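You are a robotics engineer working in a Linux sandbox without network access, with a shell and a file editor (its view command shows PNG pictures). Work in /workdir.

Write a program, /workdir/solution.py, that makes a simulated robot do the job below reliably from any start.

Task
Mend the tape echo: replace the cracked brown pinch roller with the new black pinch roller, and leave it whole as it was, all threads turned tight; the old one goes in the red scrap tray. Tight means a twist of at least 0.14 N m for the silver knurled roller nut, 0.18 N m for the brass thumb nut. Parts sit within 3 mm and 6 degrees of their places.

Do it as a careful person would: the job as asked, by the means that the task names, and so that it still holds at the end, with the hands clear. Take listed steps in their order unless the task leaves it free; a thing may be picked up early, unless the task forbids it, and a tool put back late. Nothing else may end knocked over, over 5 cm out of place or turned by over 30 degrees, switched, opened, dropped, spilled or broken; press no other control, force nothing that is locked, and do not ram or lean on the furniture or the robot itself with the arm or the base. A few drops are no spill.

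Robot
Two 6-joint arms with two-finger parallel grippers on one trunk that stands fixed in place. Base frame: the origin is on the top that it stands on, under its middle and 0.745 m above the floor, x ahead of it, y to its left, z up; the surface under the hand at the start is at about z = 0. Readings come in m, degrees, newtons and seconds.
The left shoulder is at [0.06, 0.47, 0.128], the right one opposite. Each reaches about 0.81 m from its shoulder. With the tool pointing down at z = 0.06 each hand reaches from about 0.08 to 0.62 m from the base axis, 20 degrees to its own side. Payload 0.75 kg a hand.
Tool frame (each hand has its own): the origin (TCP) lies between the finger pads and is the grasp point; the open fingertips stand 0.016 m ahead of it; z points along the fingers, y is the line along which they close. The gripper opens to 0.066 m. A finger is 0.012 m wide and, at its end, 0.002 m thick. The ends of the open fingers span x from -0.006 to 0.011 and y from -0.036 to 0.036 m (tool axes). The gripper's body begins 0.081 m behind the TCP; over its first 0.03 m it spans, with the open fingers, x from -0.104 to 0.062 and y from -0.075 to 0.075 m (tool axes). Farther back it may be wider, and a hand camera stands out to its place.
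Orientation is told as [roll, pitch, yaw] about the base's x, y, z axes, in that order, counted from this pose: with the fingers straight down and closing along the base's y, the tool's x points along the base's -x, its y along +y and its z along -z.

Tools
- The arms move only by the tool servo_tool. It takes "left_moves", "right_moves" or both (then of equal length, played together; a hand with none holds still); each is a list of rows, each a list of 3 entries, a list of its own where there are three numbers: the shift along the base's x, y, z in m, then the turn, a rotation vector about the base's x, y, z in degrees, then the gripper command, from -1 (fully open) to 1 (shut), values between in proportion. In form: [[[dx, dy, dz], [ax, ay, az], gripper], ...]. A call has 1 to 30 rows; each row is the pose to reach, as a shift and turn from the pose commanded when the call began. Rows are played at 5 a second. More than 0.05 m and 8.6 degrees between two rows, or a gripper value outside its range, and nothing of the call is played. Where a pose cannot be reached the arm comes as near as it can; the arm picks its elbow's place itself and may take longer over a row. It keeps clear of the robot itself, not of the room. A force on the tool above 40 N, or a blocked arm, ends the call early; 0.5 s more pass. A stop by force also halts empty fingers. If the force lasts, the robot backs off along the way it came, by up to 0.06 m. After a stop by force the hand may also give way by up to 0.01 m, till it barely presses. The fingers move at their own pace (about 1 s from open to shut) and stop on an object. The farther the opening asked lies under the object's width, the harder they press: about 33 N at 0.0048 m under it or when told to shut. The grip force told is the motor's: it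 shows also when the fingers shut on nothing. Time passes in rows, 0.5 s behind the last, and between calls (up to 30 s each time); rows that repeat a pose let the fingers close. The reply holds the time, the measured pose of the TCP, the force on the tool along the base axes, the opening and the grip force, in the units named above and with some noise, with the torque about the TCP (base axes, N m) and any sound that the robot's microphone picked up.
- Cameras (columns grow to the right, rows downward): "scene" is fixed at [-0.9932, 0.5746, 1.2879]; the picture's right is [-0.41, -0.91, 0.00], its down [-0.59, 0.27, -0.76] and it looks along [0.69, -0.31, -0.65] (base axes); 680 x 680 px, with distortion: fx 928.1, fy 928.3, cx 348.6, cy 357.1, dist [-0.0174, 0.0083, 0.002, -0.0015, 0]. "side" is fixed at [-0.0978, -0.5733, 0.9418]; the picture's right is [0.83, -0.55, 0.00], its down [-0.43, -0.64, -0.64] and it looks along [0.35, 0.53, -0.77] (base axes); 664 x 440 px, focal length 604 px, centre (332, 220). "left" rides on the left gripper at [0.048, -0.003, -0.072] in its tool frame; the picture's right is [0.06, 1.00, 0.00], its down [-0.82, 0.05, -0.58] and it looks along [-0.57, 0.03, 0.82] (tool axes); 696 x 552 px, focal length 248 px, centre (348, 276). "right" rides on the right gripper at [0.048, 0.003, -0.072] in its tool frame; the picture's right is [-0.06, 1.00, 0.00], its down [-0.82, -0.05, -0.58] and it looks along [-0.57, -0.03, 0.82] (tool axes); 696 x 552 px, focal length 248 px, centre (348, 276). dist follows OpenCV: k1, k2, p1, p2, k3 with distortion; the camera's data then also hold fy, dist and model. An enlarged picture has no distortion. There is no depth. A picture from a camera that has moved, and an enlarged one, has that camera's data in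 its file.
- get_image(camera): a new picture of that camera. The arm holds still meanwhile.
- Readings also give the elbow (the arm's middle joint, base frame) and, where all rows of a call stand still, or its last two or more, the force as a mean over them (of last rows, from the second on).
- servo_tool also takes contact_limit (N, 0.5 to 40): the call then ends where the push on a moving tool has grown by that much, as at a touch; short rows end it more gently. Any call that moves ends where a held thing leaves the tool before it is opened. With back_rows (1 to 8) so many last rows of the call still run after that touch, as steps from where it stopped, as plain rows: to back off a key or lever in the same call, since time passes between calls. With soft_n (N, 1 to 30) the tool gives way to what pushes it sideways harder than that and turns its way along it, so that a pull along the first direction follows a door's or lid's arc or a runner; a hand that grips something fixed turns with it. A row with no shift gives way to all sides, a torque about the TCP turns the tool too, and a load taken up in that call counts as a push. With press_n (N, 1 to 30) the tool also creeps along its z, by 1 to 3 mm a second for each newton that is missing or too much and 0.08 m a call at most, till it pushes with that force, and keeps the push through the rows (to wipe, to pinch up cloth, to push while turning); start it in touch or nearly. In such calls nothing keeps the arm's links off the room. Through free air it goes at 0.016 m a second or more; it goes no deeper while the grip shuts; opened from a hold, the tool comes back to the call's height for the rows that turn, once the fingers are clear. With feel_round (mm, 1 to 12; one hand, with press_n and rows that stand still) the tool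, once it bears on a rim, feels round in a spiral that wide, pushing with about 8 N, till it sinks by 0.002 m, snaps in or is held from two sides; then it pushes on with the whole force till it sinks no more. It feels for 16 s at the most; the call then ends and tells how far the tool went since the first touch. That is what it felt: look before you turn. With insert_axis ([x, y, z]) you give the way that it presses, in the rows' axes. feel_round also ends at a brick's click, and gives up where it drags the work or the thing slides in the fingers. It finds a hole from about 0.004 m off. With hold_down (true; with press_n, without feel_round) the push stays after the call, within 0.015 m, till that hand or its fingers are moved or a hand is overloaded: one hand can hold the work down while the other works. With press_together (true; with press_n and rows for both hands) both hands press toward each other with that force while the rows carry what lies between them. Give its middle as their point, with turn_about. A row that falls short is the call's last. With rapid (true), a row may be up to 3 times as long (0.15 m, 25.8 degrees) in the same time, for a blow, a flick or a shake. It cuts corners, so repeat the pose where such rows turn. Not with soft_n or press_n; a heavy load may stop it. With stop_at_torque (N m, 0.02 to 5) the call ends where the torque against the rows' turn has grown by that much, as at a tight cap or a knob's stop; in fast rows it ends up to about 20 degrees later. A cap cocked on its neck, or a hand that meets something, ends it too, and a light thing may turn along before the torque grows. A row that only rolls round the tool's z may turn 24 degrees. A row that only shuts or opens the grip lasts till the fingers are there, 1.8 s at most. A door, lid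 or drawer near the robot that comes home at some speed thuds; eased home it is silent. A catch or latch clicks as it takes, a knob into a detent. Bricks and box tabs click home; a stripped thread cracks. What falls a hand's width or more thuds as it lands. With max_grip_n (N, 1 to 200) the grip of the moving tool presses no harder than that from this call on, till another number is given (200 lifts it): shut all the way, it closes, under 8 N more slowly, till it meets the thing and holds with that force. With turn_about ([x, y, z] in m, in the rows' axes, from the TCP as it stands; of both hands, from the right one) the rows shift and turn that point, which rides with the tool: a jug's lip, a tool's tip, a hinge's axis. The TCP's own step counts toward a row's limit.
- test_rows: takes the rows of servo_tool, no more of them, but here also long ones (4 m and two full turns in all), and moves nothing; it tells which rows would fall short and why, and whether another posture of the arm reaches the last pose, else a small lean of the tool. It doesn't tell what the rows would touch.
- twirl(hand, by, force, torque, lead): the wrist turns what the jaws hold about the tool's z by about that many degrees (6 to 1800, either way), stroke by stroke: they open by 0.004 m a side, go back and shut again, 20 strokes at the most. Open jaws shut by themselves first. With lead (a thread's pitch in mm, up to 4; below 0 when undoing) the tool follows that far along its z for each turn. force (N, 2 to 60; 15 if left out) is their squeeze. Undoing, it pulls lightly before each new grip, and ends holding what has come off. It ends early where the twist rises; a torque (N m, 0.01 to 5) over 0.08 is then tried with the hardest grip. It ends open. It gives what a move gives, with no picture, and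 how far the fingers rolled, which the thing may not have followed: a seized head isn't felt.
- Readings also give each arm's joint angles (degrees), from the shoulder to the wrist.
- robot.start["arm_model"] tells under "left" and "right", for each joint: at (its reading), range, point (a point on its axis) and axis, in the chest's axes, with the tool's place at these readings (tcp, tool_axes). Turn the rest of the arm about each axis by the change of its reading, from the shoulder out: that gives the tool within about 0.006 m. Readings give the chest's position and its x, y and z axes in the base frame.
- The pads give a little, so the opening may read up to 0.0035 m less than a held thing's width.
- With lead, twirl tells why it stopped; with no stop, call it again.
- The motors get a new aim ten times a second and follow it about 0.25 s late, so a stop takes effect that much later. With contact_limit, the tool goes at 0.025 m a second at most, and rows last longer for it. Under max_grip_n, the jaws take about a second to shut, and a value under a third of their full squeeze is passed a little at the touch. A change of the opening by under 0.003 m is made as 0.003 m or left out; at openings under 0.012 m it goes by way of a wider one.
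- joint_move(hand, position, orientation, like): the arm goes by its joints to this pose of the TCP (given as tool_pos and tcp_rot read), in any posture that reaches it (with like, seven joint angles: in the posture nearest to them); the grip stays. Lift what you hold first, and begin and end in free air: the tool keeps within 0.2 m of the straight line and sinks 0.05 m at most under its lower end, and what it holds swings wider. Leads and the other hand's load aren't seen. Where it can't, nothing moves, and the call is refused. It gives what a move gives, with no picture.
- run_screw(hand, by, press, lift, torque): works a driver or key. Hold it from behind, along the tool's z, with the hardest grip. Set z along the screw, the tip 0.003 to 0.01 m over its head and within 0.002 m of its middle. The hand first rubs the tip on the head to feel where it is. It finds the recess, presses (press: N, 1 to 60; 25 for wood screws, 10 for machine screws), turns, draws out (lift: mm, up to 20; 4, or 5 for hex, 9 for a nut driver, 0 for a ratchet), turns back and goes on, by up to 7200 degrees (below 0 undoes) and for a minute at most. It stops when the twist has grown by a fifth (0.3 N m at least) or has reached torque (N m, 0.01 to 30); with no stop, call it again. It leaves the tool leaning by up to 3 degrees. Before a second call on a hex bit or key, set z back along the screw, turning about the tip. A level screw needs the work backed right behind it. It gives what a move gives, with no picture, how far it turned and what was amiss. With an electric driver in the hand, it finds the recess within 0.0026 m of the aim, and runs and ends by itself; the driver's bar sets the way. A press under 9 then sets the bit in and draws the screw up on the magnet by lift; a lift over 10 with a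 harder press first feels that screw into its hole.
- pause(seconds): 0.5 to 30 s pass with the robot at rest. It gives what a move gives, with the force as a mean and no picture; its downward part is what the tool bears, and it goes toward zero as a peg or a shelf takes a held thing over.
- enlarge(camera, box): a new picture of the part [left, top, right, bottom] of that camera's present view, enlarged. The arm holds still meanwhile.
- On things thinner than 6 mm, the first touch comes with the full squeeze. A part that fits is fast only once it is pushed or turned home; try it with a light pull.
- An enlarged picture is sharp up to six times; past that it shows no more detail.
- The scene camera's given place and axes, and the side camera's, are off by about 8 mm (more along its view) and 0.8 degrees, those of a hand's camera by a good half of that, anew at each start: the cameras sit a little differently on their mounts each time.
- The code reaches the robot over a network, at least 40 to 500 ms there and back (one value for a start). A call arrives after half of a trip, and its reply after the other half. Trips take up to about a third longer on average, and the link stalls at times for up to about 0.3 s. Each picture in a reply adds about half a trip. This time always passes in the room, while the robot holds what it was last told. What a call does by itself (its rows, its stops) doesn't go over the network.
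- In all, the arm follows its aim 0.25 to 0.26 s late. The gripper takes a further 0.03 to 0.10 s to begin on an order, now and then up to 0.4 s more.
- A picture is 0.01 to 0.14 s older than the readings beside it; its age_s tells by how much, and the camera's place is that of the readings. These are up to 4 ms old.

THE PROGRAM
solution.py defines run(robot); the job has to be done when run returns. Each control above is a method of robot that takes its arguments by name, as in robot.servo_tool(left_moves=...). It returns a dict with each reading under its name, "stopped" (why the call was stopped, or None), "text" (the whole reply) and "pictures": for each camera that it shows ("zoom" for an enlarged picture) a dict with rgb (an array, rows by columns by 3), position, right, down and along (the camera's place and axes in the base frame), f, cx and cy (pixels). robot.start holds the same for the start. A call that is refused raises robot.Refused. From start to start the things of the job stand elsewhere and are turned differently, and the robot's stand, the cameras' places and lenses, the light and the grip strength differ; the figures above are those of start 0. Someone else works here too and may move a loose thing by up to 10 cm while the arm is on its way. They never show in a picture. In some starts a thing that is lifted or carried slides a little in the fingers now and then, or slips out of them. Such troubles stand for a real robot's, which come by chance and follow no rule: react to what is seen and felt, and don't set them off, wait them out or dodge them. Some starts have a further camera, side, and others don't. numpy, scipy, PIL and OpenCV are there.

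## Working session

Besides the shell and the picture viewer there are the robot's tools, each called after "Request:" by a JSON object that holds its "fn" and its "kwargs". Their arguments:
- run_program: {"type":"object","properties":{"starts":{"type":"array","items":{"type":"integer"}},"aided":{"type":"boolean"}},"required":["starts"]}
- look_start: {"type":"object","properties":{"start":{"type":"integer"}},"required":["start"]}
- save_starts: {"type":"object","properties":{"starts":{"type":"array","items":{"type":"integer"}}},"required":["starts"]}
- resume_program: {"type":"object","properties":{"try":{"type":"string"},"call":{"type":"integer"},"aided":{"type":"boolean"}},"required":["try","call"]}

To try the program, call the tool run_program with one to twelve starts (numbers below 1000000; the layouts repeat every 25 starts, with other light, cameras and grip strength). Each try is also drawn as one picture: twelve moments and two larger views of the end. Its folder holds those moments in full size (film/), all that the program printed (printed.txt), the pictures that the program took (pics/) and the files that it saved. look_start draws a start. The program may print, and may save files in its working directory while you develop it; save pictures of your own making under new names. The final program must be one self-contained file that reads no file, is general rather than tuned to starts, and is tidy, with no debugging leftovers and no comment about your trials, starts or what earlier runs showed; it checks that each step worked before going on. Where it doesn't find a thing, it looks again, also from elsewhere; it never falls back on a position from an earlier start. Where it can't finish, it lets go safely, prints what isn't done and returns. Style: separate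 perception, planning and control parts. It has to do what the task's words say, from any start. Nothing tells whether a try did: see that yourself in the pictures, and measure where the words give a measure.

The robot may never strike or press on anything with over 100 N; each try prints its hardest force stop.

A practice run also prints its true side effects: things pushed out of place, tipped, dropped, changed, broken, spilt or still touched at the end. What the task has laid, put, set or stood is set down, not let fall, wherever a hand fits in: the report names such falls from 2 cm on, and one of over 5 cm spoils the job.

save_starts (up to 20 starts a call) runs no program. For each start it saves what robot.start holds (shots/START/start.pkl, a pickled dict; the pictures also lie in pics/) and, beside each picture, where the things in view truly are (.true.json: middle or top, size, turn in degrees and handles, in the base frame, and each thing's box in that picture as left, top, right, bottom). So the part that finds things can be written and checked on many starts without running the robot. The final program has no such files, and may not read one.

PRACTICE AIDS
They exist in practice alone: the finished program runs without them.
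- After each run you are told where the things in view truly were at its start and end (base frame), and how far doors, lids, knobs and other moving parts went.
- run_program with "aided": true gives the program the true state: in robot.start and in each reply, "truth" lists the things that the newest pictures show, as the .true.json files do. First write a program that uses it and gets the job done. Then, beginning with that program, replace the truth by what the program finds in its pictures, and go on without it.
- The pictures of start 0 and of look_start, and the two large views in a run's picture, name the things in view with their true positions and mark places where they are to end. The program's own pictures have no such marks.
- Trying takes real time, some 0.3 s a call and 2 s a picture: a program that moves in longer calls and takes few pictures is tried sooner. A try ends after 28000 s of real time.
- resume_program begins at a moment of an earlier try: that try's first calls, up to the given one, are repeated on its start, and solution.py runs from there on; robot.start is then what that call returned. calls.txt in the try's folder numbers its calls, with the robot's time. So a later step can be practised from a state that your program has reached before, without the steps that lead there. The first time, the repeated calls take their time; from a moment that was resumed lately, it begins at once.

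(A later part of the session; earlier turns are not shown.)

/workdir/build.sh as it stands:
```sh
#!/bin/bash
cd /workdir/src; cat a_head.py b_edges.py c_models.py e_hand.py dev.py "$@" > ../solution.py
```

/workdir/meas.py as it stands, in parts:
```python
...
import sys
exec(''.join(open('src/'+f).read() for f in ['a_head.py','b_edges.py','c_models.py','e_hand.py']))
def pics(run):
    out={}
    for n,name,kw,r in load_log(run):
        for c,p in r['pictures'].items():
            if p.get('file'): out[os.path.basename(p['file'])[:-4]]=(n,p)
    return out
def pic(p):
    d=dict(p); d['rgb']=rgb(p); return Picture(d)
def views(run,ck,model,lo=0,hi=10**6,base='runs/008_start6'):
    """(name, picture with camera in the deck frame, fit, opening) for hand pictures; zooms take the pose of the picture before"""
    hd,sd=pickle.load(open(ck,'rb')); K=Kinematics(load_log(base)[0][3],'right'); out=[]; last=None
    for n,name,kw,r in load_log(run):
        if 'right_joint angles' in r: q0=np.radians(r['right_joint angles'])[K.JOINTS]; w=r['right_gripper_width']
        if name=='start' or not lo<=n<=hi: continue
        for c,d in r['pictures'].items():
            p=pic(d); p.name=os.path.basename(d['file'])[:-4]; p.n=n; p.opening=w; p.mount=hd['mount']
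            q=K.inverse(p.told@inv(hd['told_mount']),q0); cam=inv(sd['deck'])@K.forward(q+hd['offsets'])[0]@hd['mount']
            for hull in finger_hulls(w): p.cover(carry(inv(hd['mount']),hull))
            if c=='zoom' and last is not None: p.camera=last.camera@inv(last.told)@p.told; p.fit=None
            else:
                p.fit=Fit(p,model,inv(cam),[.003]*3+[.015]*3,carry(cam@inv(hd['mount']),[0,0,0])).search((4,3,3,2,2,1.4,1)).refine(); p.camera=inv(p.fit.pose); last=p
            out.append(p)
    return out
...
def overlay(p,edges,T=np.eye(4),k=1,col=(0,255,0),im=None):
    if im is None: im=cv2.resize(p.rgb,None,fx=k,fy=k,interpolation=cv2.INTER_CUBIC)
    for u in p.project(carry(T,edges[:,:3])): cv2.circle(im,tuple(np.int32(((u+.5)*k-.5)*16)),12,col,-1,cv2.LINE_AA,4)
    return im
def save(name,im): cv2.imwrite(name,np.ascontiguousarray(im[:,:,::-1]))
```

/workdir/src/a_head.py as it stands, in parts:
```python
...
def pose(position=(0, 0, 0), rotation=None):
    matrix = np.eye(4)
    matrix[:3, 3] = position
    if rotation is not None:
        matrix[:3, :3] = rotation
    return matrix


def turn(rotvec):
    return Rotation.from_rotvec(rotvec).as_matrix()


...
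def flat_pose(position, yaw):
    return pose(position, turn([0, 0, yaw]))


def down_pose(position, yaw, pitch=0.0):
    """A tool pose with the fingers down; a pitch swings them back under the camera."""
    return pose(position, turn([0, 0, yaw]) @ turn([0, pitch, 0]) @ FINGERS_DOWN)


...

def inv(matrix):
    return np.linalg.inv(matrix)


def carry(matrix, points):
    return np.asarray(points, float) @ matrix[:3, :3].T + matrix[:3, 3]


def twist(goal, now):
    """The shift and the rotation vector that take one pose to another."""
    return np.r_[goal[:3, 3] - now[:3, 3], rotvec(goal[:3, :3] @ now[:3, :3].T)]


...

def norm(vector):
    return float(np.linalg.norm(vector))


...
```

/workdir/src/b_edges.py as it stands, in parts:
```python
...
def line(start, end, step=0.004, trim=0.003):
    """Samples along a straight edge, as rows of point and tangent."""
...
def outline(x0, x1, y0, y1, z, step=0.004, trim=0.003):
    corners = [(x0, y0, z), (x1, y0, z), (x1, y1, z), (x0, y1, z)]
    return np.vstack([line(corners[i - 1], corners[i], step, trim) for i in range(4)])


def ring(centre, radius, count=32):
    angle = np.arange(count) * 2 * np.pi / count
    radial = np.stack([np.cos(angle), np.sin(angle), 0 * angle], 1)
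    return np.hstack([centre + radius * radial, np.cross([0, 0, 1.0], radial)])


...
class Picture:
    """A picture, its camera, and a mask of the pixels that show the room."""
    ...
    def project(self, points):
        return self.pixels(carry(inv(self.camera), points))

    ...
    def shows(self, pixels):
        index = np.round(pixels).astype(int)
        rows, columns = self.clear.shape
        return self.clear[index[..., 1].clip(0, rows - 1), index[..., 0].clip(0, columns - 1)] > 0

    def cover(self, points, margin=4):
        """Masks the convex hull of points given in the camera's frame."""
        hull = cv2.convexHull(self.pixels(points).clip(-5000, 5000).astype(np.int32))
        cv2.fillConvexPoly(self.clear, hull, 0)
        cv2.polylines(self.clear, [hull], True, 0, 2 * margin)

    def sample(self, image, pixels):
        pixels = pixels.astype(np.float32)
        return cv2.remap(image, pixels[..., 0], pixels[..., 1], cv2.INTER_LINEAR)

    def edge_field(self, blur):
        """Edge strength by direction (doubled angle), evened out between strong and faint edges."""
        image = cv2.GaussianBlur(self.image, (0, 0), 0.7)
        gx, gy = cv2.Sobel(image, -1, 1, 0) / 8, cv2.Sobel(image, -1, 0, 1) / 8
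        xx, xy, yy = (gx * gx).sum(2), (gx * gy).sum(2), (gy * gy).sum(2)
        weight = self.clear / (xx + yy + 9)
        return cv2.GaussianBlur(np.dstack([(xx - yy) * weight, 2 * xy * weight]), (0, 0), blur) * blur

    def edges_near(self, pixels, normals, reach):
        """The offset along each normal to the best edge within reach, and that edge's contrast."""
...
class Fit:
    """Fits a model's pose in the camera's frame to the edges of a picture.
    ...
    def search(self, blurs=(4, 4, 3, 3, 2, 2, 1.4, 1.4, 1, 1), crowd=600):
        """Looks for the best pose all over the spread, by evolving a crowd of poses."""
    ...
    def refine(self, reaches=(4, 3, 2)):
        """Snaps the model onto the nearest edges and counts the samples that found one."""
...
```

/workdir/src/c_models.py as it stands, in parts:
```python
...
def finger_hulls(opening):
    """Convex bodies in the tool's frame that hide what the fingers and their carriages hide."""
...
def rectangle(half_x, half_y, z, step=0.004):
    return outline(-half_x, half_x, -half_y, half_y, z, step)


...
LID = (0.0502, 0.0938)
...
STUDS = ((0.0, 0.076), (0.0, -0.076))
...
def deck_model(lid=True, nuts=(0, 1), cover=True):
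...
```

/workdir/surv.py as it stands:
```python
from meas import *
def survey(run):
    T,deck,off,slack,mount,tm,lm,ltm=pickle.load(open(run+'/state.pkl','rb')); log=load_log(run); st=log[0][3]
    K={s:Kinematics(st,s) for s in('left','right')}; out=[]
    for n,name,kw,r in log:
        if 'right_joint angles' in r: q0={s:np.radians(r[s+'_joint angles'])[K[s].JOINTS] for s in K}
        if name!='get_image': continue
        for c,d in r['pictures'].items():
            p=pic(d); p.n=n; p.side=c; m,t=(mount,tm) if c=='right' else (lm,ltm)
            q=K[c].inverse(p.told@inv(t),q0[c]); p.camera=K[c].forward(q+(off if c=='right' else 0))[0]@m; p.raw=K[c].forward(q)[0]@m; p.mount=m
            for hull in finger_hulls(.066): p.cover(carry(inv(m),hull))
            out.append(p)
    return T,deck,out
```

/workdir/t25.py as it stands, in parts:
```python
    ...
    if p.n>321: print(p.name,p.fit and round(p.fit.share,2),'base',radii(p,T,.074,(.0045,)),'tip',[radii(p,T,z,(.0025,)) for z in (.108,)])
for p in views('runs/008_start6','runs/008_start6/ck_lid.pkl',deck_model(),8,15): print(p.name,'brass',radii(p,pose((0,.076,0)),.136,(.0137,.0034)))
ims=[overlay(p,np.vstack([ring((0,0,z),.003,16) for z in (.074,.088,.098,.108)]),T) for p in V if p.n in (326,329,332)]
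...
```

View /tmp/m.png

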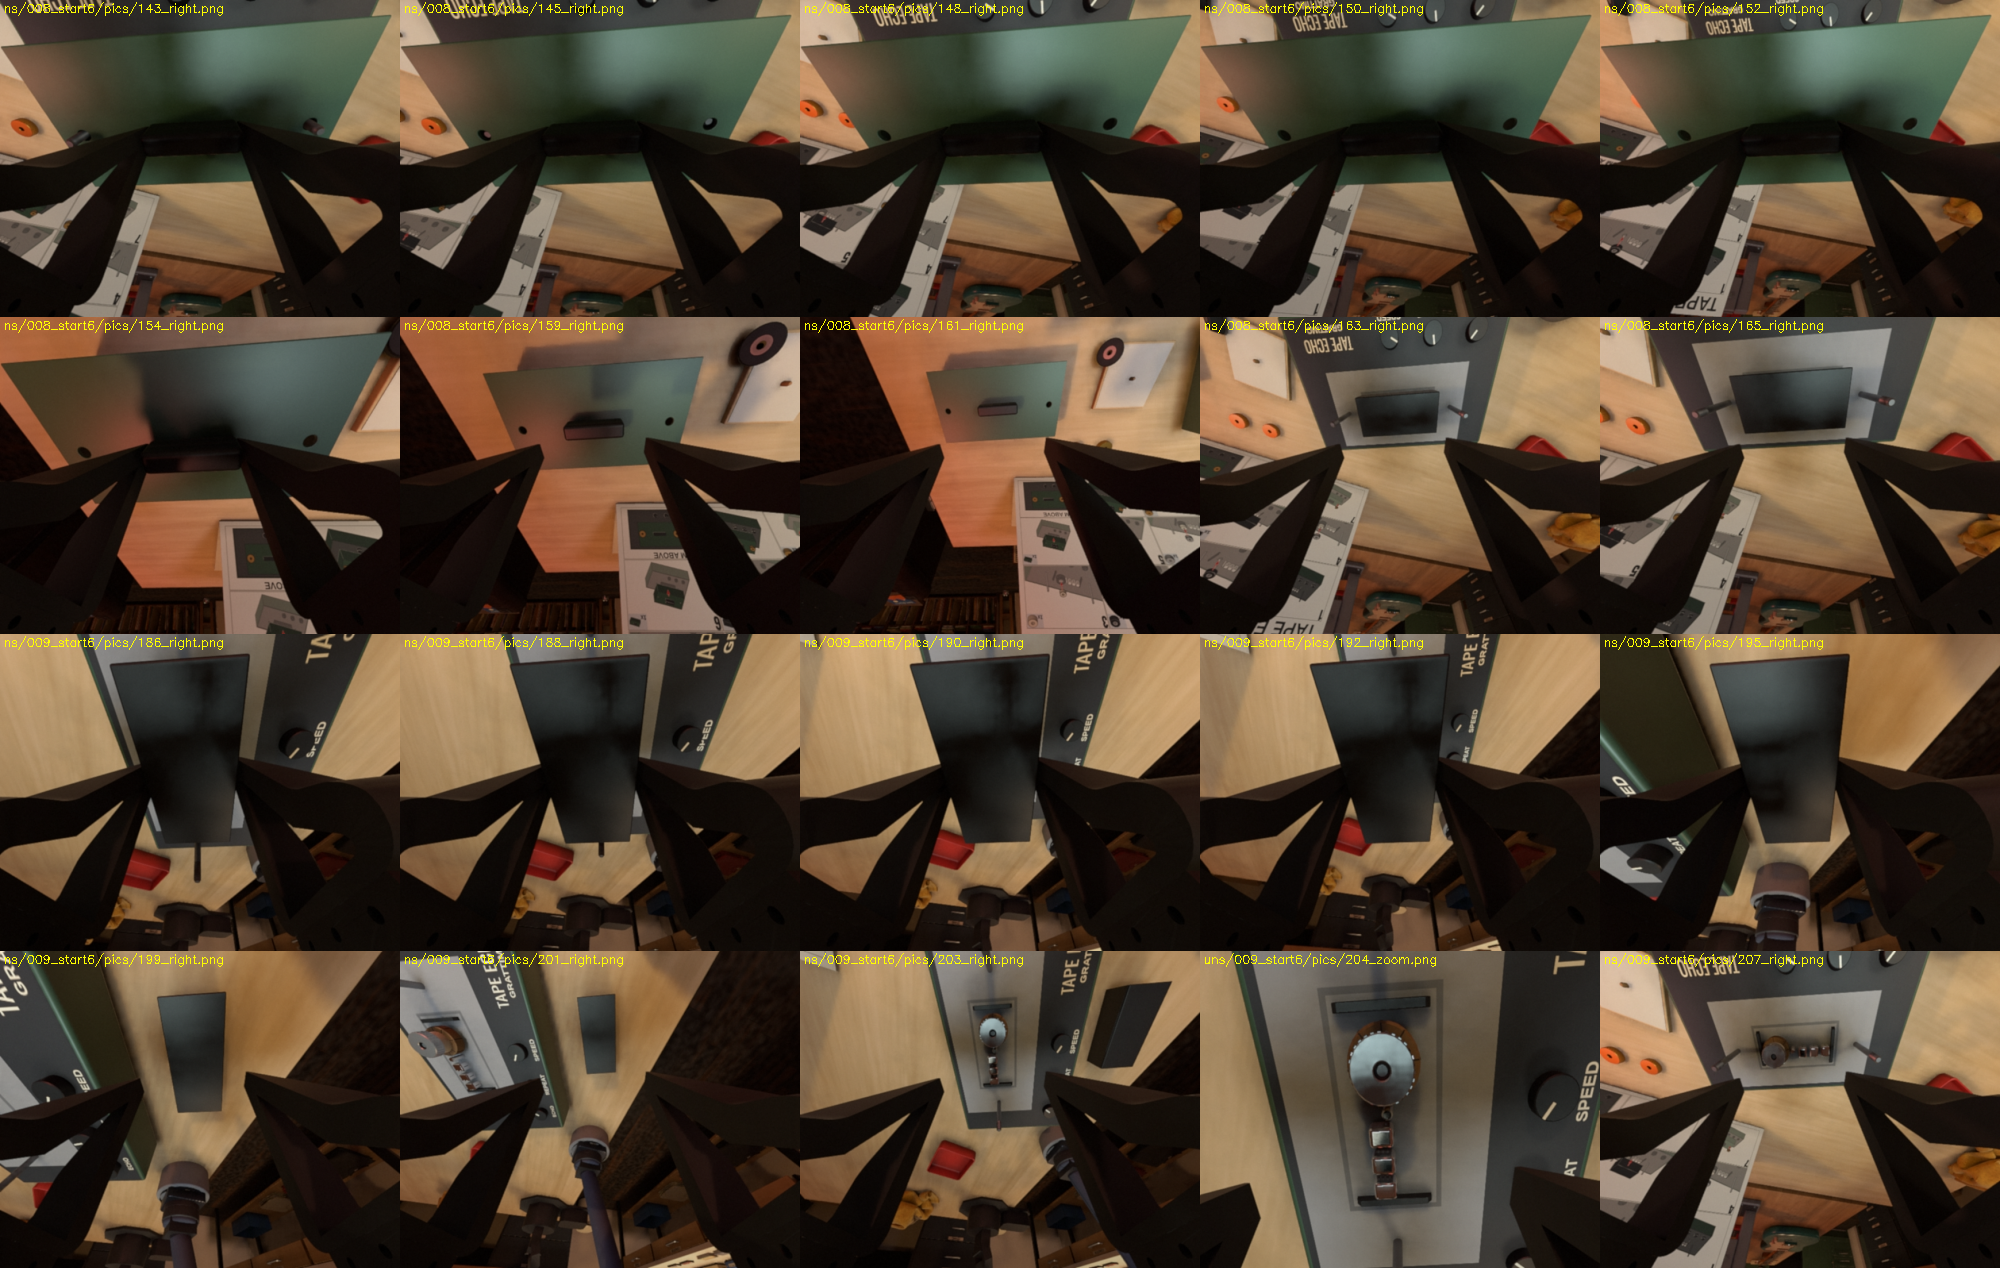

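```bash
cd /workdir && python3 - <<'E'
import re,numpy as np
np.set_printoptions(precision=2,suppress=True,linewidth=170)
for r in ('008_start6','009_start6','012_start6'):
    A=[]
    for l in open(f'runs/{r}/trace.txt'):
        m=re.search(r'fix \[(.*?)\] (\d+) (\S+) (\S+)',l)
        if m: A.append([float(x) for x in m.group(1).split()]+[float(m.group(3))])
    A=np.array(A); A=A[A[:,6]>.6][2:]
    print(r,len(A),'rms',np.sqrt((A**2).mean(0)),'max',abs(A).max(0))
E
python3 - <<'E'
import os; os.chdir('/workdir')
from meas import *
# roll axis check and lid hole size
V=views('runs/008_start6','runs/008_start6/ck_lid.pkl',deck_model(True,(),False),105,116)
for p in V:
    if p.fit is None: continue
    print(p.name,p.n,(p.camera@inv(p.mount))[:3,3].round(4),round(p.fit.share,2))
P=pics('runs/008_start6'); hd,sd=pickle.load(open('runs/008_start6/ck_lid.pkl','rb'))
for k in ('148_right','152_right','154_right','159_right'):
    p=pic(P[k][1]); 
    for hull in finger_hulls(.0556 if k<'159' else .066): p.cover(carry(inv(hd['mount']),hull))
    for r in (.0034,.0037,.004):
        E=np.vstack([rectangle(*LID,.055)]+[ring((*s,.055),r,12) for s in STUDS])
        g=inv(down_pose((.002,0,.074+(0 if k<'159' else .05)),0)@hd['mount'])
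        f=Fit(p,lambda e:E,g,[.003,.003,.003 if k<'159' else .02,.02,.02,.02],(0,0,.074)).search().refine()
        p.camera=inv(f.pose); pts=E[-24:]; px=p.project(pts[:,:3]); t=p.project(pts[:,:3]+1e-4*pts[:,3:])-px; t/=np.linalg.norm(t,axis=1)[:,None]
        o,c=p.edges_near(px,t[:,::-1]*[1,-1],3)
        print(k,r,(f.state*[1e3,1e3,1e3,57,57,57]).round(2),round(f.share,2),'ring off',np.median(o[:12]).round(2),np.median(o[12:]).round(2))
E
```

```text
008_start6 15 rms [0.85 1.03 0.69 0.41 0.3  0.04 0.92] max [2.17 2.95 1.68 1.11 0.6  0.09 0.99]
009_start6 8 rms [1.51 1.17 0.69 0.45 0.61 0.35 0.73] max [3.65 2.48 1.45 0.91 1.07 0.85 0.82]
012_start6 21 rms [1.45 0.71 0.39 0.18 0.67 0.12 0.79] max [2.97 1.47 0.75 0.46 1.34 0.34 0.86]
132_right 105 [ 0.0004 -0.      0.1952] 0.99
135_right 108 [0.0001 0.0039 0.1697] 0.98
140_right 112 [0.0024 0.0019 0.146 ] 0.95
143_right 115 [ 0.0025 -0.0008  0.1464] 0.94
148_right 0.0034 [-0.54 -0.13 -2.36  0.58  0.14 -0.17] 0.83 ring off -0.27 -0.82
148_right 0.0037 [-0.54 -0.22 -2.35  0.62  0.15 -0.17] 0.83 ring off -0.23 -0.22
148_right 0.004 [-0.55 -0.07 -2.35  0.56  0.14 -0.17] 0.81 ring off 0.43 0.08
152_right 0.0034 [-0.7  -0.07 -2.3   0.52  0.04 -0.28] 0.85 ring off -0.73 -1.03
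152_right 0.0037 [-0.7   0.22 -2.3   0.38  0.03 -0.26] 0.88 ring off -0.51 -0.62
152_right 0.004 [-1.06 -0.32 -2.17  0.68 -0.14 -0.11] 0.7 ring off -0.13 -0.11
154_right 0.0034 [-1.09 -0.14 -2.22  0.58 -0.17 -0.11] 0.89 ring off -1.04 -0.83
154_right 0.0037 [-1.08 -0.23 -2.19  0.63 -0.17 -0.11] 0.92 ring off -0.19 -1.17
154_right 0.004 [-1.09 -0.09 -2.19  0.56 -0.18 -0.11] 0.88 ring off -0.29 -0.22
159_right 0.0034 [  1.7   -1.37 -13.3    0.22  -0.91  -0.04] 0.88 ring off -1.01 -1.12
159_right 0.0037 [  1.7   -1.32 -13.28   0.19  -0.91  -0.04] 0.91 ring off -0.63 -0.57
159_right 0.004 [  1.7   -1.35 -13.28   0.21  -0.9   -0.04] 0.91 ring off 0.09 0.09
```

```bash
cd /workdir && python3 - <<'E'
from ana import *
for s in range(20):
    T={}
    for f in glob.glob(f'shots/{s}/pics/*.true.json'):
        j=json.load(open(f)); j=j['things'] if isinstance(j,dict) and 'things' in j else j
        for t in j: T[t['name']]=t
    l=T['green deck lid']; c=np.array(l['centre'][:2]); y=np.radians(l['yaw']+90); x=np.array([np.cos(y),np.sin(y)]); yy=np.array([-x[1],x[0]])
    R=np.array([.06,-.47]); L=np.array([.06,.47]); n=np.linalg.norm
    ro=T.get('new black pinch roller',{}); tr=T.get('red scrap tray',{})
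    print(s,c,round(np.degrees(y)),'lid %.3f wrist %.3f stud %.3f'%(n(c-R),n(c+.05*x-R),n(c+.076*yy-R)),'slot L %.3f R %.3f'%(n(c+.118*yy-.035*x-L),n(c+.118*yy-.035*x-R)),'roller %.3f'%n(np.array(ro.get('centre',[0,0]))[:2]-R),ro.get('tilt'),'tray',tr.get('centre',[0,0])[:2])
E
```

```text
0 [ 0.205 -0.027] -15 lid 0.466 wrist 0.472 stud 0.542 slot L 0.400 R 0.584 roller 0.278 0 tray [0.178, 0.313]
1 [ 0.298 -0.126] 10 lid 0.418 wrist 0.455 stud 0.475 slot L 0.519 R 0.490 roller 0.194 0 tray [0.232, 0.162]
2 [ 0.226 -0.118] 36 lid 0.389 wrist 0.434 stud 0.431 slot L 0.518 R 0.432 roller 0.265 23 tray [0, 0]
3 [ 0.282 -0.192] -22 lid 0.356 wrist 0.373 stud 0.429 slot L 0.588 R 0.464 roller 0.137 32 tray [0, 0]
4 [ 0.3   -0.155] 35 lid 0.396 wrist 0.444 stud 0.425 slot L 0.567 R 0.417 roller 0.137 33 tray [0, 0]
5 [ 0.251 -0.107] 0 lid 0.410 wrist 0.436 stud 0.479 slot L 0.485 R 0.506 roller 0.215 0 tray [0, 0]
6 [ 0.227 -0.163] 23 lid 0.349 wrist 0.390 stud 0.401 slot L 0.545 R 0.412 roller 0.151 36 tray [0.245, 0.169]
7 [ 0.291 -0.135] 37 lid 0.407 wrist 0.455 stud 0.437 slot L 0.548 R 0.429 roller 0.264 27 tray [0.278, 0.166]
8 [ 0.225 -0.122] 23 lid 0.385 wrist 0.424 stud 0.439 slot L 0.505 R 0.451 roller 0.183 24 tray [0, 0]
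9 [ 0.231 -0.069] 16 lid 0.436 wrist 0.469 stud 0.497 slot L 0.448 R 0.516 roller 0.209 0 tray [0.151, 0.233]
10 [ 0.347 -0.229] -20 lid 0.375 wrist 0.402 stud 0.442 slot L 0.647 R 0.468 roller 0.185 35 tray [0, 0]
11 [ 0.31  -0.166] 23 lid 0.394 wrist 0.439 stud 0.434 slot L 0.568 R 0.434 roller 0.196 0 tray [0, 0]
12 [ 0.234 -0.066] -14 lid 0.440 wrist 0.451 stud 0.515 slot L 0.446 R 0.553 roller 0.193 32 tray [0.277, 0.208]
13 [ 0.277 -0.162] -12 lid 0.377 wrist 0.399 stud 0.448 slot L 0.550 R 0.478 roller 0.174 0 tray [0, 0]
14 [ 0.327 -0.161] 15 lid 0.408 wrist 0.451 stud 0.455 slot L 0.564 R 0.461 roller 0.158 0 tray [0.267, 0.158]
15 [ 0.276 -0.067] 17 lid 0.457 wrist 0.494 stud 0.514 slot L 0.459 R 0.527 roller 0.244 0 tray [0.24, 0.202]
16 [ 0.232 -0.086] -20 lid 0.421 wrist 0.427 stud 0.497 slot L 0.469 R 0.538 roller 0.301 37 tray [0.194, 0.219]
17 [ 0.212 -0.172] 3 lid 0.335 wrist 0.362 stud 0.402 slot L 0.538 R 0.429 roller 0.243 24 tray [0.269, 0.164]
18 [ 0.211 -0.169] 25 lid 0.337 wrist 0.377 stud 0.389 slot L 0.551 R 0.399 roller 0.139 0 tray [0, 0]
19 [ 0.282 -0.091] -1 lid 0.439 wrist 0.466 stud 0.507 slot L 0.481 R 0.532 roller 0.219 31 tray [0.261, 0.199]
```

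```bash
cd /workdir && python3 - <<'E'
from meas import *
V={p.name:p for p in views('runs/012_start6','runs/012_start6/ck_bare.pkl',deck_model(False,(),False),322,334)}
ims=[]
for k in ('370_zoom','374_zoom','377_zoom','380_zoom'):
    p=V[k]; print(k,p.camera[:3,3].round(4))
    im=(255*(p.rgb/255.)**.6).astype(np.uint8); im=cv2.resize(im,None,fx=2,fy=2,interpolation=cv2.INTER_CUBIC)
    for E,c in ((ring((0,-.0243,.074),.0065,24),(0,255,0)),(ring((0,-.0243,.107),.003,12),(255,0,0)),(ring((0,-.0243,.098),.003,12),(255,255,0)),(ring((0,-.003,.092),.0022,10),(0,255,255)),(outline(-.021,.021,-.048,-.044,.078,.002,.001),(255,0,255)),(outline(-.005,.005,.004,.014,.092,.002,.001),(0,255,255))):
        overlay(p,E,k=2,col=c,im=im)
    u=(p.project(np.array([0,-.02,.088]))*2).astype(int); im=cv2.copyMakeBorder(im,400,400,400,400,0); ims.append(im[u[1]+100:u[1]+700,u[0]+150:u[0]+650])
save('/tmp/m.png',np.hstack(ims))
E
```

```text
370_zoom [-0.013  -0.0655  0.2162]
374_zoom [-0.0125 -0.0655  0.1985]
377_zoom [-0.1016 -0.0191  0.1975]
380_zoom [-0.0447 -0.0191  0.2174]
```

View /tmp/m.png

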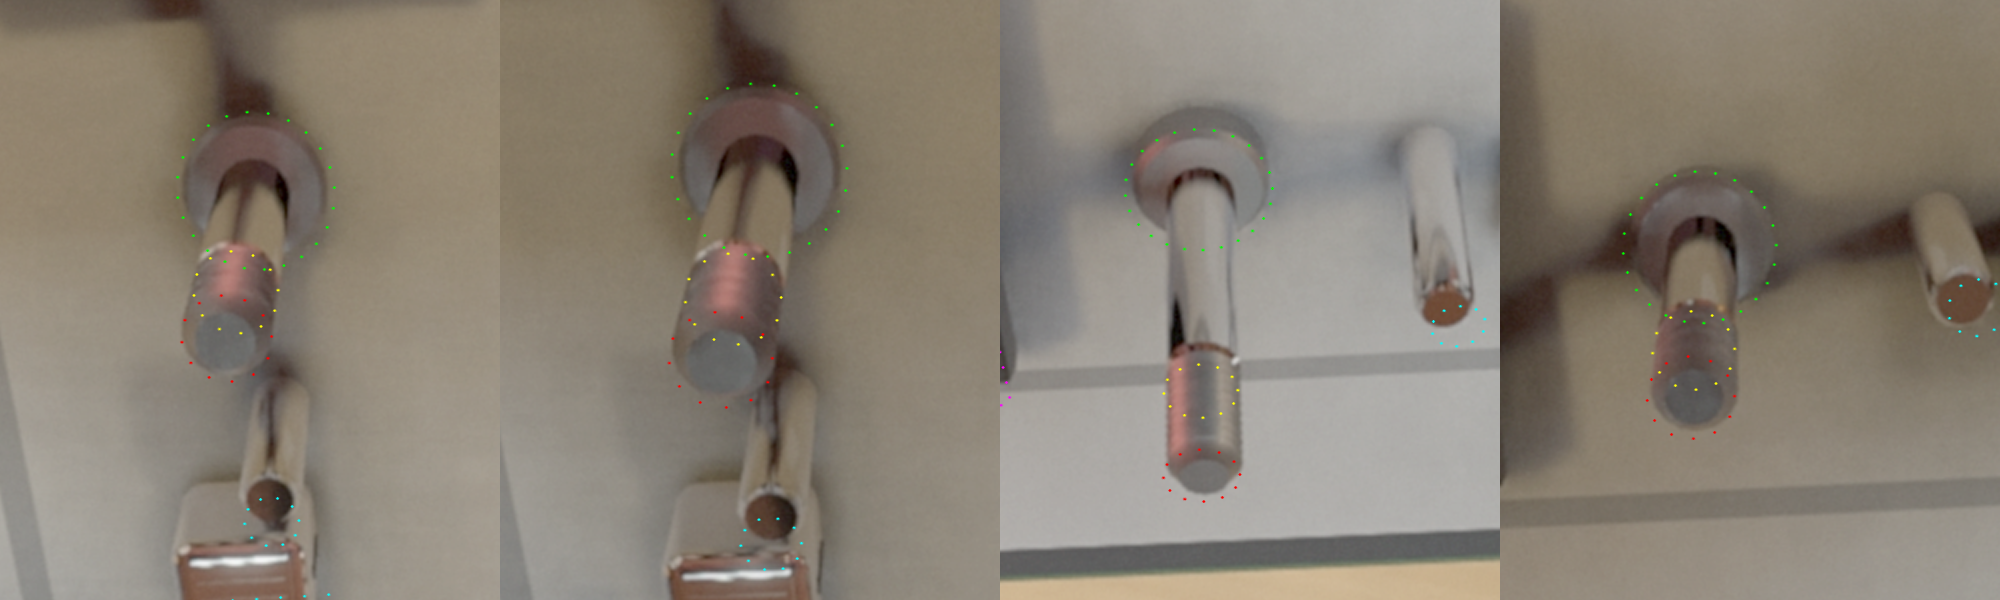

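```bash
cd /workdir && mkdir -p old && cp -r src old/src_013 && cp meas.py old/ && sed -i "s#open('src/'+f)#open('old/src_013/'+f)#" meas.py
cd src && git init -q . 2>/dev/null; mv e_hand.py f_hand.py; rm x1.py x2.py x3.py
cat > c_models.py <<'E'

# ======================================================================
# Perception: the shapes of the gripper, the deck and the parts
#
# Poses are given in the deck's frame, which lies on the table under the
# middle of the lid, with x pointing away from the knobs.
# ======================================================================

FINGERTIP = 0.016
FULL_OPENING = 0.066
DECK = (-0.1094, 0.061, -0.1357, 0.1357)
DECK_TOP = 0.070
STUDS, STUD_TOP = ((0.0, 0.076), (0.0, -0.076)), 0.137
SPINDLE, SPINDLE_TOP = (0.0, -0.0242), 0.107
KNOBS = ((-0.082, -0.005), (-0.082, 0.045), (-0.082, 0.095))


def finger_edges(eye):
    """The silhouette of the open fingers as their hand's camera sees it, in the tool's frame."""
    one = np.vstack([line((0.0091, 0.00015, 0.0159), (-0.0007, 0.00015, 0.0159), 0.0011, 0.002),
                     line((-0.0007, 0.00015, 0.0159), (-0.0136, 0.0037, -0.020), 0.0018, 0.002),
                     line((0.0091, 0.0024, 0.0159), (0.0148, 0.0141, -0.012), 0.0015, 0.002)])
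    one[:, 1] += FULL_OPENING / 2
    return np.vstack([one, one * [1, -1, 1, 1, -1, 1]])


BLADE_TIP = np.array([(0.0091, 0, 0.016), (0.0091, 0.0024, 0.016), (-0.0007, 0, 0.016), (-0.0007, 0.0024, 0.016)])
BLADE_ROOT = np.array([(0.0195, 0.001, -0.035), (0.0195, 0.024, -0.035),
                       (-0.0215, 0.0045, -0.042), (-0.0215, 0.03, -0.042)])


def finger_hulls(opening):
    """Convex bodies in the tool's frame that hide what the fingers and their carriages hide."""
    carriage = np.array([(x, y, z) for x, z in ((0.022, -0.036), (0.024, -0.056), (-0.06, -0.05), (-0.06, -0.075))
                         for y in (0.002, 0.12)])
    return [(body + [0, opening / 2, 0]) * [1, side, 1]
            for body in (np.vstack([BLADE_TIP, BLADE_ROOT]), carriage) for side in (1, -1)]


def gripper_points(opening):
    """Points on those sides of the gripper that could meet something, in the tool's frame."""
    finger = np.vstack([np.linspace(BLADE_TIP, BLADE_ROOT, 12).reshape(-1, 3),
                        grid((-0.025, 0.022), (0.005, 0.04), 0.012, -0.045)]) + [0, opening / 2, 0]
    return np.vstack([finger, finger * [1, -1, 1], grid((0.04, 0.068), (-0.024, 0.024), 0.012, -0.058),
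                      outline(-0.104, 0.062, -0.075, 0.075, -0.081, 0.02, 0)[:, :3]])


class Solid:
    """An upright prism with rounded corners that stands on the origin of its pose."""

    def __init__(self, place, half, height, radius=0.0):
        self.pose, self.half, self.height, self.radius = place, np.array(half, float), height, radius

    @property
    def position(self):
        return self.pose[:3, 3]

    @property
    def extent(self):
        return self.half + self.radius

    @property
    def top(self):
        return carry(self.pose, self.hull())[:, 2].max()

    def hull(self):
        """Points around its foot and its top, in its own frame."""
        rim = outline(-self.half[0], self.half[0], -self.half[1], self.half[1], 0, 0.008, 0)[:, :3] \
            if self.half.any() else ring((0, 0, 0), self.radius, 16)[:, :3]
        return np.vstack([rim, rim + [0, 0, self.height]])

    def gaps(self, points):
        """How far points lie beside it, and how far above or below it."""
        local = carry(inv(self.pose), points)
        return (np.linalg.norm(np.maximum(abs(local[..., :2]) - self.half, 0), axis=-1) - self.radius,
                abs(local[..., 2] - self.height / 2) - self.height / 2)

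    def hides(self, points, eye):
        """Which points have it between them and the eye."""
        points, eye = carry(inv(self.pose), points), carry(inv(self.pose), eye)
        ray = np.where(abs(eye - points) < 1e-9, 1e-9, eye - points)
        a = (np.r_[0.0005 - self.extent, 0] - points) / ray
        b = (np.r_[self.extent, self.height] - 0.0005 - points) / ray
        enter, leave = np.minimum(a, b).max(1), np.maximum(a, b).min(1)
        return (enter < leave) & (leave > 0.004) & (enter < 1)


def column(place, radius, height):
    return Solid(pose((*place, 0)), (0, 0), height, radius)


def block(place, half, height):
    return Solid(pose((*place, 0)), half, height)


def rectangle(half_x, half_y, z, step=0.004):
    return outline(-half_x, half_x, -half_y, half_y, z, step)


DECK_BODY = block((np.mean(DECK[:2]), 0), (np.ptp(DECK[:2]) / 2, DECK[3]), DECK_TOP)
DECK_FITTINGS = ([column(stud, 0.003, STUD_TOP) for stud in STUDS] + [column(knob, 0.012, 0.088) for knob in KNOBS]
                 + [column(SPINDLE, 0.003, SPINDLE_TOP), block((0, 0.018), (0.005, 0.025), 0.091)]
                 + [block((0, y), (0.021, 0.002), 0.078) for y in (-0.046, 0.046)])
DECK_RIM = outline(*DECK, DECK_TOP - 0.0025)
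DECK_PLATE = np.vstack([rectangle(0.0528, 0.0962, DECK_TOP), rectangle(0.0273, 0.0534, DECK_TOP)])
DECK_WELL = rectangle(0.0244, 0.0507, DECK_TOP)


class Part(Solid):
    """A thing to be found. Its pose is where it was last seen, home is where it belongs."""

    def __init__(self, name, home, half, height, radius=0.0):
        super().__init__(None if home is None else pose(home), half, height, radius)
        self.name, self.home = name, self.pose

    @property
    def at_home(self):
        if self.home is None or self.pose is None:
            return False
        miss = self.position - self.home[:3, 3]
        return norm(miss[:2]) < 0.003 and abs(miss[2]) < 0.003 and lean_of(self.pose) < np.radians(6)

    def solids(self):
        return [self]


class Disc(Part):
    """A nut, the spacer or a roller. Its frame lies in the middle of its lower face."""

    BORE = 0.0034

    def __init__(self, name, home, radius, height, hub=None):
        super().__init__(name, home, (0, 0), height, radius)
        self.width = 2 * radius - 0.001
        self.face = np.vstack([ring((0, 0, height), radius, 48)]
                              + [ring((0, 0, height), r, 20) for r in (self.BORE, hub) if r])
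        self.foot = ring((0, 0, 0), radius, 48)

    def model(self, eye):
        sight = eye - self.foot[:, :3]
        facing = (self.foot[:, :3] / self.radius * sight).sum(1) > 0.15 * np.linalg.norm(sight, axis=1)
        return np.vstack([self.face, self.foot[facing]])

    def rests(self):
        """The ways it may lie: flat, or leaning on something."""
        return [np.eye(4)] + [pose((0, 0, 0.003), turn([0.55 * np.cos(a), 0.55 * np.sin(a), 0]))
                              for a in np.radians(np.arange(0, 360, 45))]


class Box(Part):
    """The cover, the lid or the tray. Its frame lies in the middle of its lower side."""

    def __init__(self, name, home, half, height):
        super().__init__(name, home, half, height)
        self.width = 2 * half[0] - 0.001
        self.face = rectangle(*half, height)
        self.foot = rectangle(*half, 0)
        self.outward = np.cross(self.foot[:, 3:], [0, 0, 1.0])

    def model(self, eye):
        sight = eye - self.foot[:, :3]
        facing = (self.outward * sight).sum(1) > 0.08 * np.linalg.norm(sight, axis=1)
        return np.vstack([self.face, self.foot[facing]])

    def rests(self):
        return [flat_pose((0, 0, 0), yaw) for yaw in np.radians(np.arange(-90, 90, 10))]


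class Lid(Box):
    """A box with a handle on top and two holes for the studs."""

    HANDLE, HANDLE_HEIGHT = (0.0065, 0.028), 0.022

    def __init__(self, name, home, half, height):
        super().__init__(name, home, half, height)
        self.width = 2 * self.HANDLE[1]
        self.face = np.vstack([self.face] + [ring((*stud, height), 0.004, 10) for stud in STUDS])
        self.handle = Solid(pose((0, 0, height)), self.HANDLE, self.HANDLE_HEIGHT)

    def model(self, eye):
        edges = super().model(eye)
        return edges[~self.handle.hides(edges[:, :3], eye)]

    def solids(self):
        return [self, Solid(self.pose @ self.handle.pose, self.HANDLE, self.HANDLE_HEIGHT)]


class Bench:
    """The deck and the parts, as they were last seen."""

    def __init__(self):
        self.thumb_nuts = [Disc(f"{side} brass thumb nut", (*stud, 0.125), 0.0137, 0.011)
                           for side, stud in zip(("left", "right"), STUDS)]
        self.lid = Lid("lid", (0, 0, DECK_TOP), (0.0502, 0.0938), 0.055)
        self.cover = Box("head cover", (0, 0, DECK_TOP), (0.024, 0.0502), 0.046)
        self.roller_nut = Disc("silver roller nut", (*SPINDLE, 0.098), 0.0123, 0.011)
        self.spacer = Disc("spacer", (*SPINDLE, 0.088), 0.011, 0.010)
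        self.old_roller = Disc("old roller", (*SPINDLE, 0.074), 0.01545, 0.014, hub=0.00735)
        self.new_roller = Disc("new roller", (*SPINDLE, 0.074), 0.01545, 0.014, hub=0.00735)
        self.new_roller.pose = None
        self.tray = Box("scrap tray", None, (0.05, 0.06), 0.03)
        self.parts = [*self.thumb_nuts, self.lid, self.cover, self.roller_nut, self.spacer,
                      self.old_roller, self.new_roller, self.tray]

    def solids(self, without=None):
        standing = [part for part in self.parts if part.pose is not None and part is not without]
        return [DECK_BODY] + DECK_FITTINGS + [solid for part in standing for solid in part.solids()]

    def support(self, places, without=None):
        """The height of the broad surface under each place."""
        height = np.zeros(len(places))
        for solid in self.solids(without):
            if solid.extent.min() > 0.02 and solid is not self.tray:
                height = np.where(solid.gaps(places)[0] <= 0, np.maximum(height, solid.top), height)
        return height

    def deck_model(self, eye):
        """The edges of the deck, and of what is fastened on it, that an eye can see."""
        if self.lid.at_home:
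            edges = [DECK_RIM, rectangle(*self.lid.half, DECK_TOP + self.lid.height)]
        elif self.cover.at_home:
            edges = [DECK_RIM, DECK_PLATE, rectangle(*self.cover.half, DECK_TOP + self.cover.height)]
        else:
            edges = [DECK_RIM, DECK_PLATE, DECK_WELL]
        edges = np.vstack(edges)
        for part in self.parts:
            if part.pose is not None:
                for solid in part.solids():
                    edges = edges[~solid.hides(edges[:, :3], eye)]
        return edges
E
python3 - <<'E'
import re
a=open('a_head.py').read()
a=a.replace('''def inv(matrix):''','''def lean_of(matrix):
    """The angle between a pose's z axis and the vertical line."""
    return np.arccos(min(1.0, abs(matrix[2, 2])))


def inv(matrix):''')
a=a.replace('''def norm(vector):''','''def grid(xs, ys, step, z=0.0):
    x, y = np.meshgrid(*[np.arange(low, high + step / 2, step) for low, high in (xs, ys)], indexing="ij")
    return np.stack([x.ravel(), y.ravel(), np.full(x.size, z)], 1)


def norm(vector):''')
open('a_head.py','w').write(a)
b=open('b_edges.py').read()
b=re.sub(r'def blocked\(.*?return hidden\n\n\n','',b,flags=re.S)
open('b_edges.py','w').write(b)
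E
cat > d_find.py <<'E'

# ======================================================================
# Perception: finding things
# ======================================================================

COARSE = (10, 8, 8, 6, 6, 4, 4, 3, 3, 2, 2, 1.4, 1)
FINE = (3, 3, 2, 2, 1.4, 1)


def sweep(picture, edges, rests, places, blur, count, apart):
    """Tries edges in every way of lying at every place, and gives the likeliest poses."""
    places = places[picture.shows(picture.project(places + edges[:, :3].mean(0)))]
    if not len(places):
        return []
    field, merits = picture.edge_field(blur), []
    for rest in rests:
        points, ahead = carry(rest, edges[:, :3]), carry(rest, edges[:, :3] + 0.001 * edges[:, 3:])
        row = []
        for some in np.array_split(places, 1 + len(places) // 4000):
            pixels = picture.project(some[:, None] + points)
            along = (picture.project(some[:, None] + ahead) - pixels) @ [1, 1j]
            across = -(along / (abs(along) + 1e-9)) ** 2
            row.append((picture.sample(field, pixels) @ [1, -1j] * across).real.clip(0).mean(1))
        merits.append(np.concatenate(row))
    merit, best, found = np.max(merits, 0), np.argmax(merits, 0), []
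    while len(found) < count and merit.max() > 0:
        k = merit.argmax()
        found.append(pose(places[k]) @ rests[best[k]])
        merit[np.linalg.norm(places - places[k], axis=1) < apart] = 0
    return found


def fit_in(picture, model, guess, spread, pivot, blurs):
    """Fits a model near a pose; the fit's place is its pose in the picture's frame of reference."""
    fit = Fit(picture, model, inv(picture.camera) @ guess, spread, pivot).search(blurs).refine()
    fit.place = picture.camera @ fit.pose
    return fit


def find_deck(picture, bench, places):
    """Searches a whole picture for the deck."""
    edges = bench.deck_model(np.array([0, 0, 1.0]))[::4]
    rests = [flat_pose((0, 0, 0), yaw) for yaw in np.radians(np.arange(-180, 180, 10))]
    fits = [fit_in(picture, bench.deck_model, guess, [0.01, 0.01, 0.008, 0.05, 0.05, 0.08], (0, 0, 0.1), COARSE)
            for guess in sweep(picture, edges, rests, places, 5, 5, 0.025)]
    fits = [fit for fit in fits if fit.share > 0.7 and fit.matched > 120]
    return max(fits, key=lambda fit: fit.matched * fit.share, default=None)


def fit_part(picture, part, guess, shift, lean, blurs=FINE):
    spin = 1e-4 if isinstance(part, Disc) else max(lean, 0.06)
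    spread = [shift, shift, min(shift, 0.005), lean, lean, spin]
    return fit_in(picture, part.model, guess, spread, (0, 0, part.height), blurs)


def find_part(picture, part, bench, around, reach):
    """Searches a picture for a part that lies within reach of a point, and gives the likely fits."""
    small = isinstance(part, Disc)
    step = 0.004 if small else 0.008
    places = around * [1, 1, 0] + grid((-reach, reach), (-reach, reach), step)
    places[:, 2] = bench.support(places, part)
    for other in bench.solids(part):
        if other.extent.max() < 0.02 and other.radius > 0.01:
            places = places[other.gaps(places)[0] > 0]
    blur = np.clip(0.5 * step * picture.f / picture.camera[2, 3], 1.4, 5)
    guesses = sweep(picture, part.face[::2 if small else 3], part.rests(), places, blur, 5, 0.02)
    return [fit_part(picture, part, guess, step, 0.15, COARSE[5:]) for guess in guesses]
E
cd .. && cat > off.py <<'E'
"""offline harness on the current sources"""
from ana import *
import time
exec(''.join(open('src/'+f).read() for f in ['a_head.py','b_edges.py','c_models.py','d_find.py']))
import surv as _s
def repic(p):
    q=Picture.__new__(Picture); q.__dict__.update(p.__dict__); return q
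def survey(run):
    T,deck,P=_s.survey(run); return T,deck,[repic(p) for p in P]
save=_s.save; overlay=_s.overlay
E
python3 - <<'E'
from off import *
for s in (0,3,4,9,14,18):
    T,deck,P=survey(f'runs/013_start{s}'); B=Bench()
    for k in (2,6,7,-1):
        p=P[k]; p.camera=p.raw; t=time.time(); f=find_deck(p,B,grid((.1,.5),(-.45,.25),.012))
        print(s,k,p.side,'%.1fs'%(time.time()-t),f and ((twist(f.place,deck)*[1e3,1e3,1e3,57,57,57]).round(0),f.matched,round(f.share,2)))
E
```

```text
0 2 right 2.7s (array([34., 12., -4.,  1., -4., -1.]), 276, 0.91)
0 6 right 2.6s (array([-17.,  30.,   4.,   2.,  -4., 178.]), 198, 0.8)
0 7 right 2.4s (array([ 48.,   9., -12.,   5.,  -0.,  -2.]), 133, 0.7)
0 -1 left 2.5s (array([18., -6.,  0., -0.,  0.,  3.]), 226, 0.99)
3 2 right 2.4s (array([25., -6., -2., -1., -3.,  2.]), 246, 0.99)
3 6 right 2.4s (array([25.,  0.,  3., -1., -3.,  2.]), 226, 0.99)
3 7 right 2.4s (array([ 20., -14.,  -7.,  -1.,  -3.,   2.]), 317, 0.99)
3 -1 left 2.3s None
4 2 right 2.6s (array([-17.,  19.,   1.,   3.,   2.,   1.]), 254, 0.98)
4 6 right 2.4s (array([-14.,  20.,  -3.,   3.,   1.,   1.]), 198, 0.91)
4 7 right 2.5s (array([-13.,  18.,   3.,   3.,   1.,   1.]), 340, 0.99)
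4 -1 left 2.3s None
9 2 right 2.4s (array([-7., -5., -1., -1.,  1., -1.]), 264, 0.99)
9 6 right 2.3s (array([-2., -4., -3.,  1., -0., -0.]), 206, 0.9)
9 7 right 2.1s (array([-10.,  -2.,   3.,  -1.,   3.,  -1.]), 186, 0.89)
9 -1 left 2.2s (array([ 229., -111.,   -3.,    3.,  -12.,   -8.]), 206, 0.75)
14 2 right 2.3s (array([ 14., -36.,  -0.,  -4.,  -2.,  -3.]), 228, 1.0)
14 6 right 2.2s (array([ 27., -36.,  -1.,  -3.,  -3.,  -3.]), 208, 0.99)
14 7 right 2.3s (array([  9., -31.,  -4.,  -4.,  -1.,  -3.]), 285, 0.99)
14 -1 left 2.2s None
18 2 right 2.3s (array([ 16., -31.,  -7.,  -4.,  -2.,  -2.]), 279, 1.0)
18 6 right 2.2s (array([ 21., -31.,  -7.,  -4.,  -2.,  -2.]), 268, 0.99)
18 7 right 2.2s (array([ 11., -28.,  -8.,  -4.,  -2.,  -2.]), 232, 0.98)
18 -1 left 2.1s None
```

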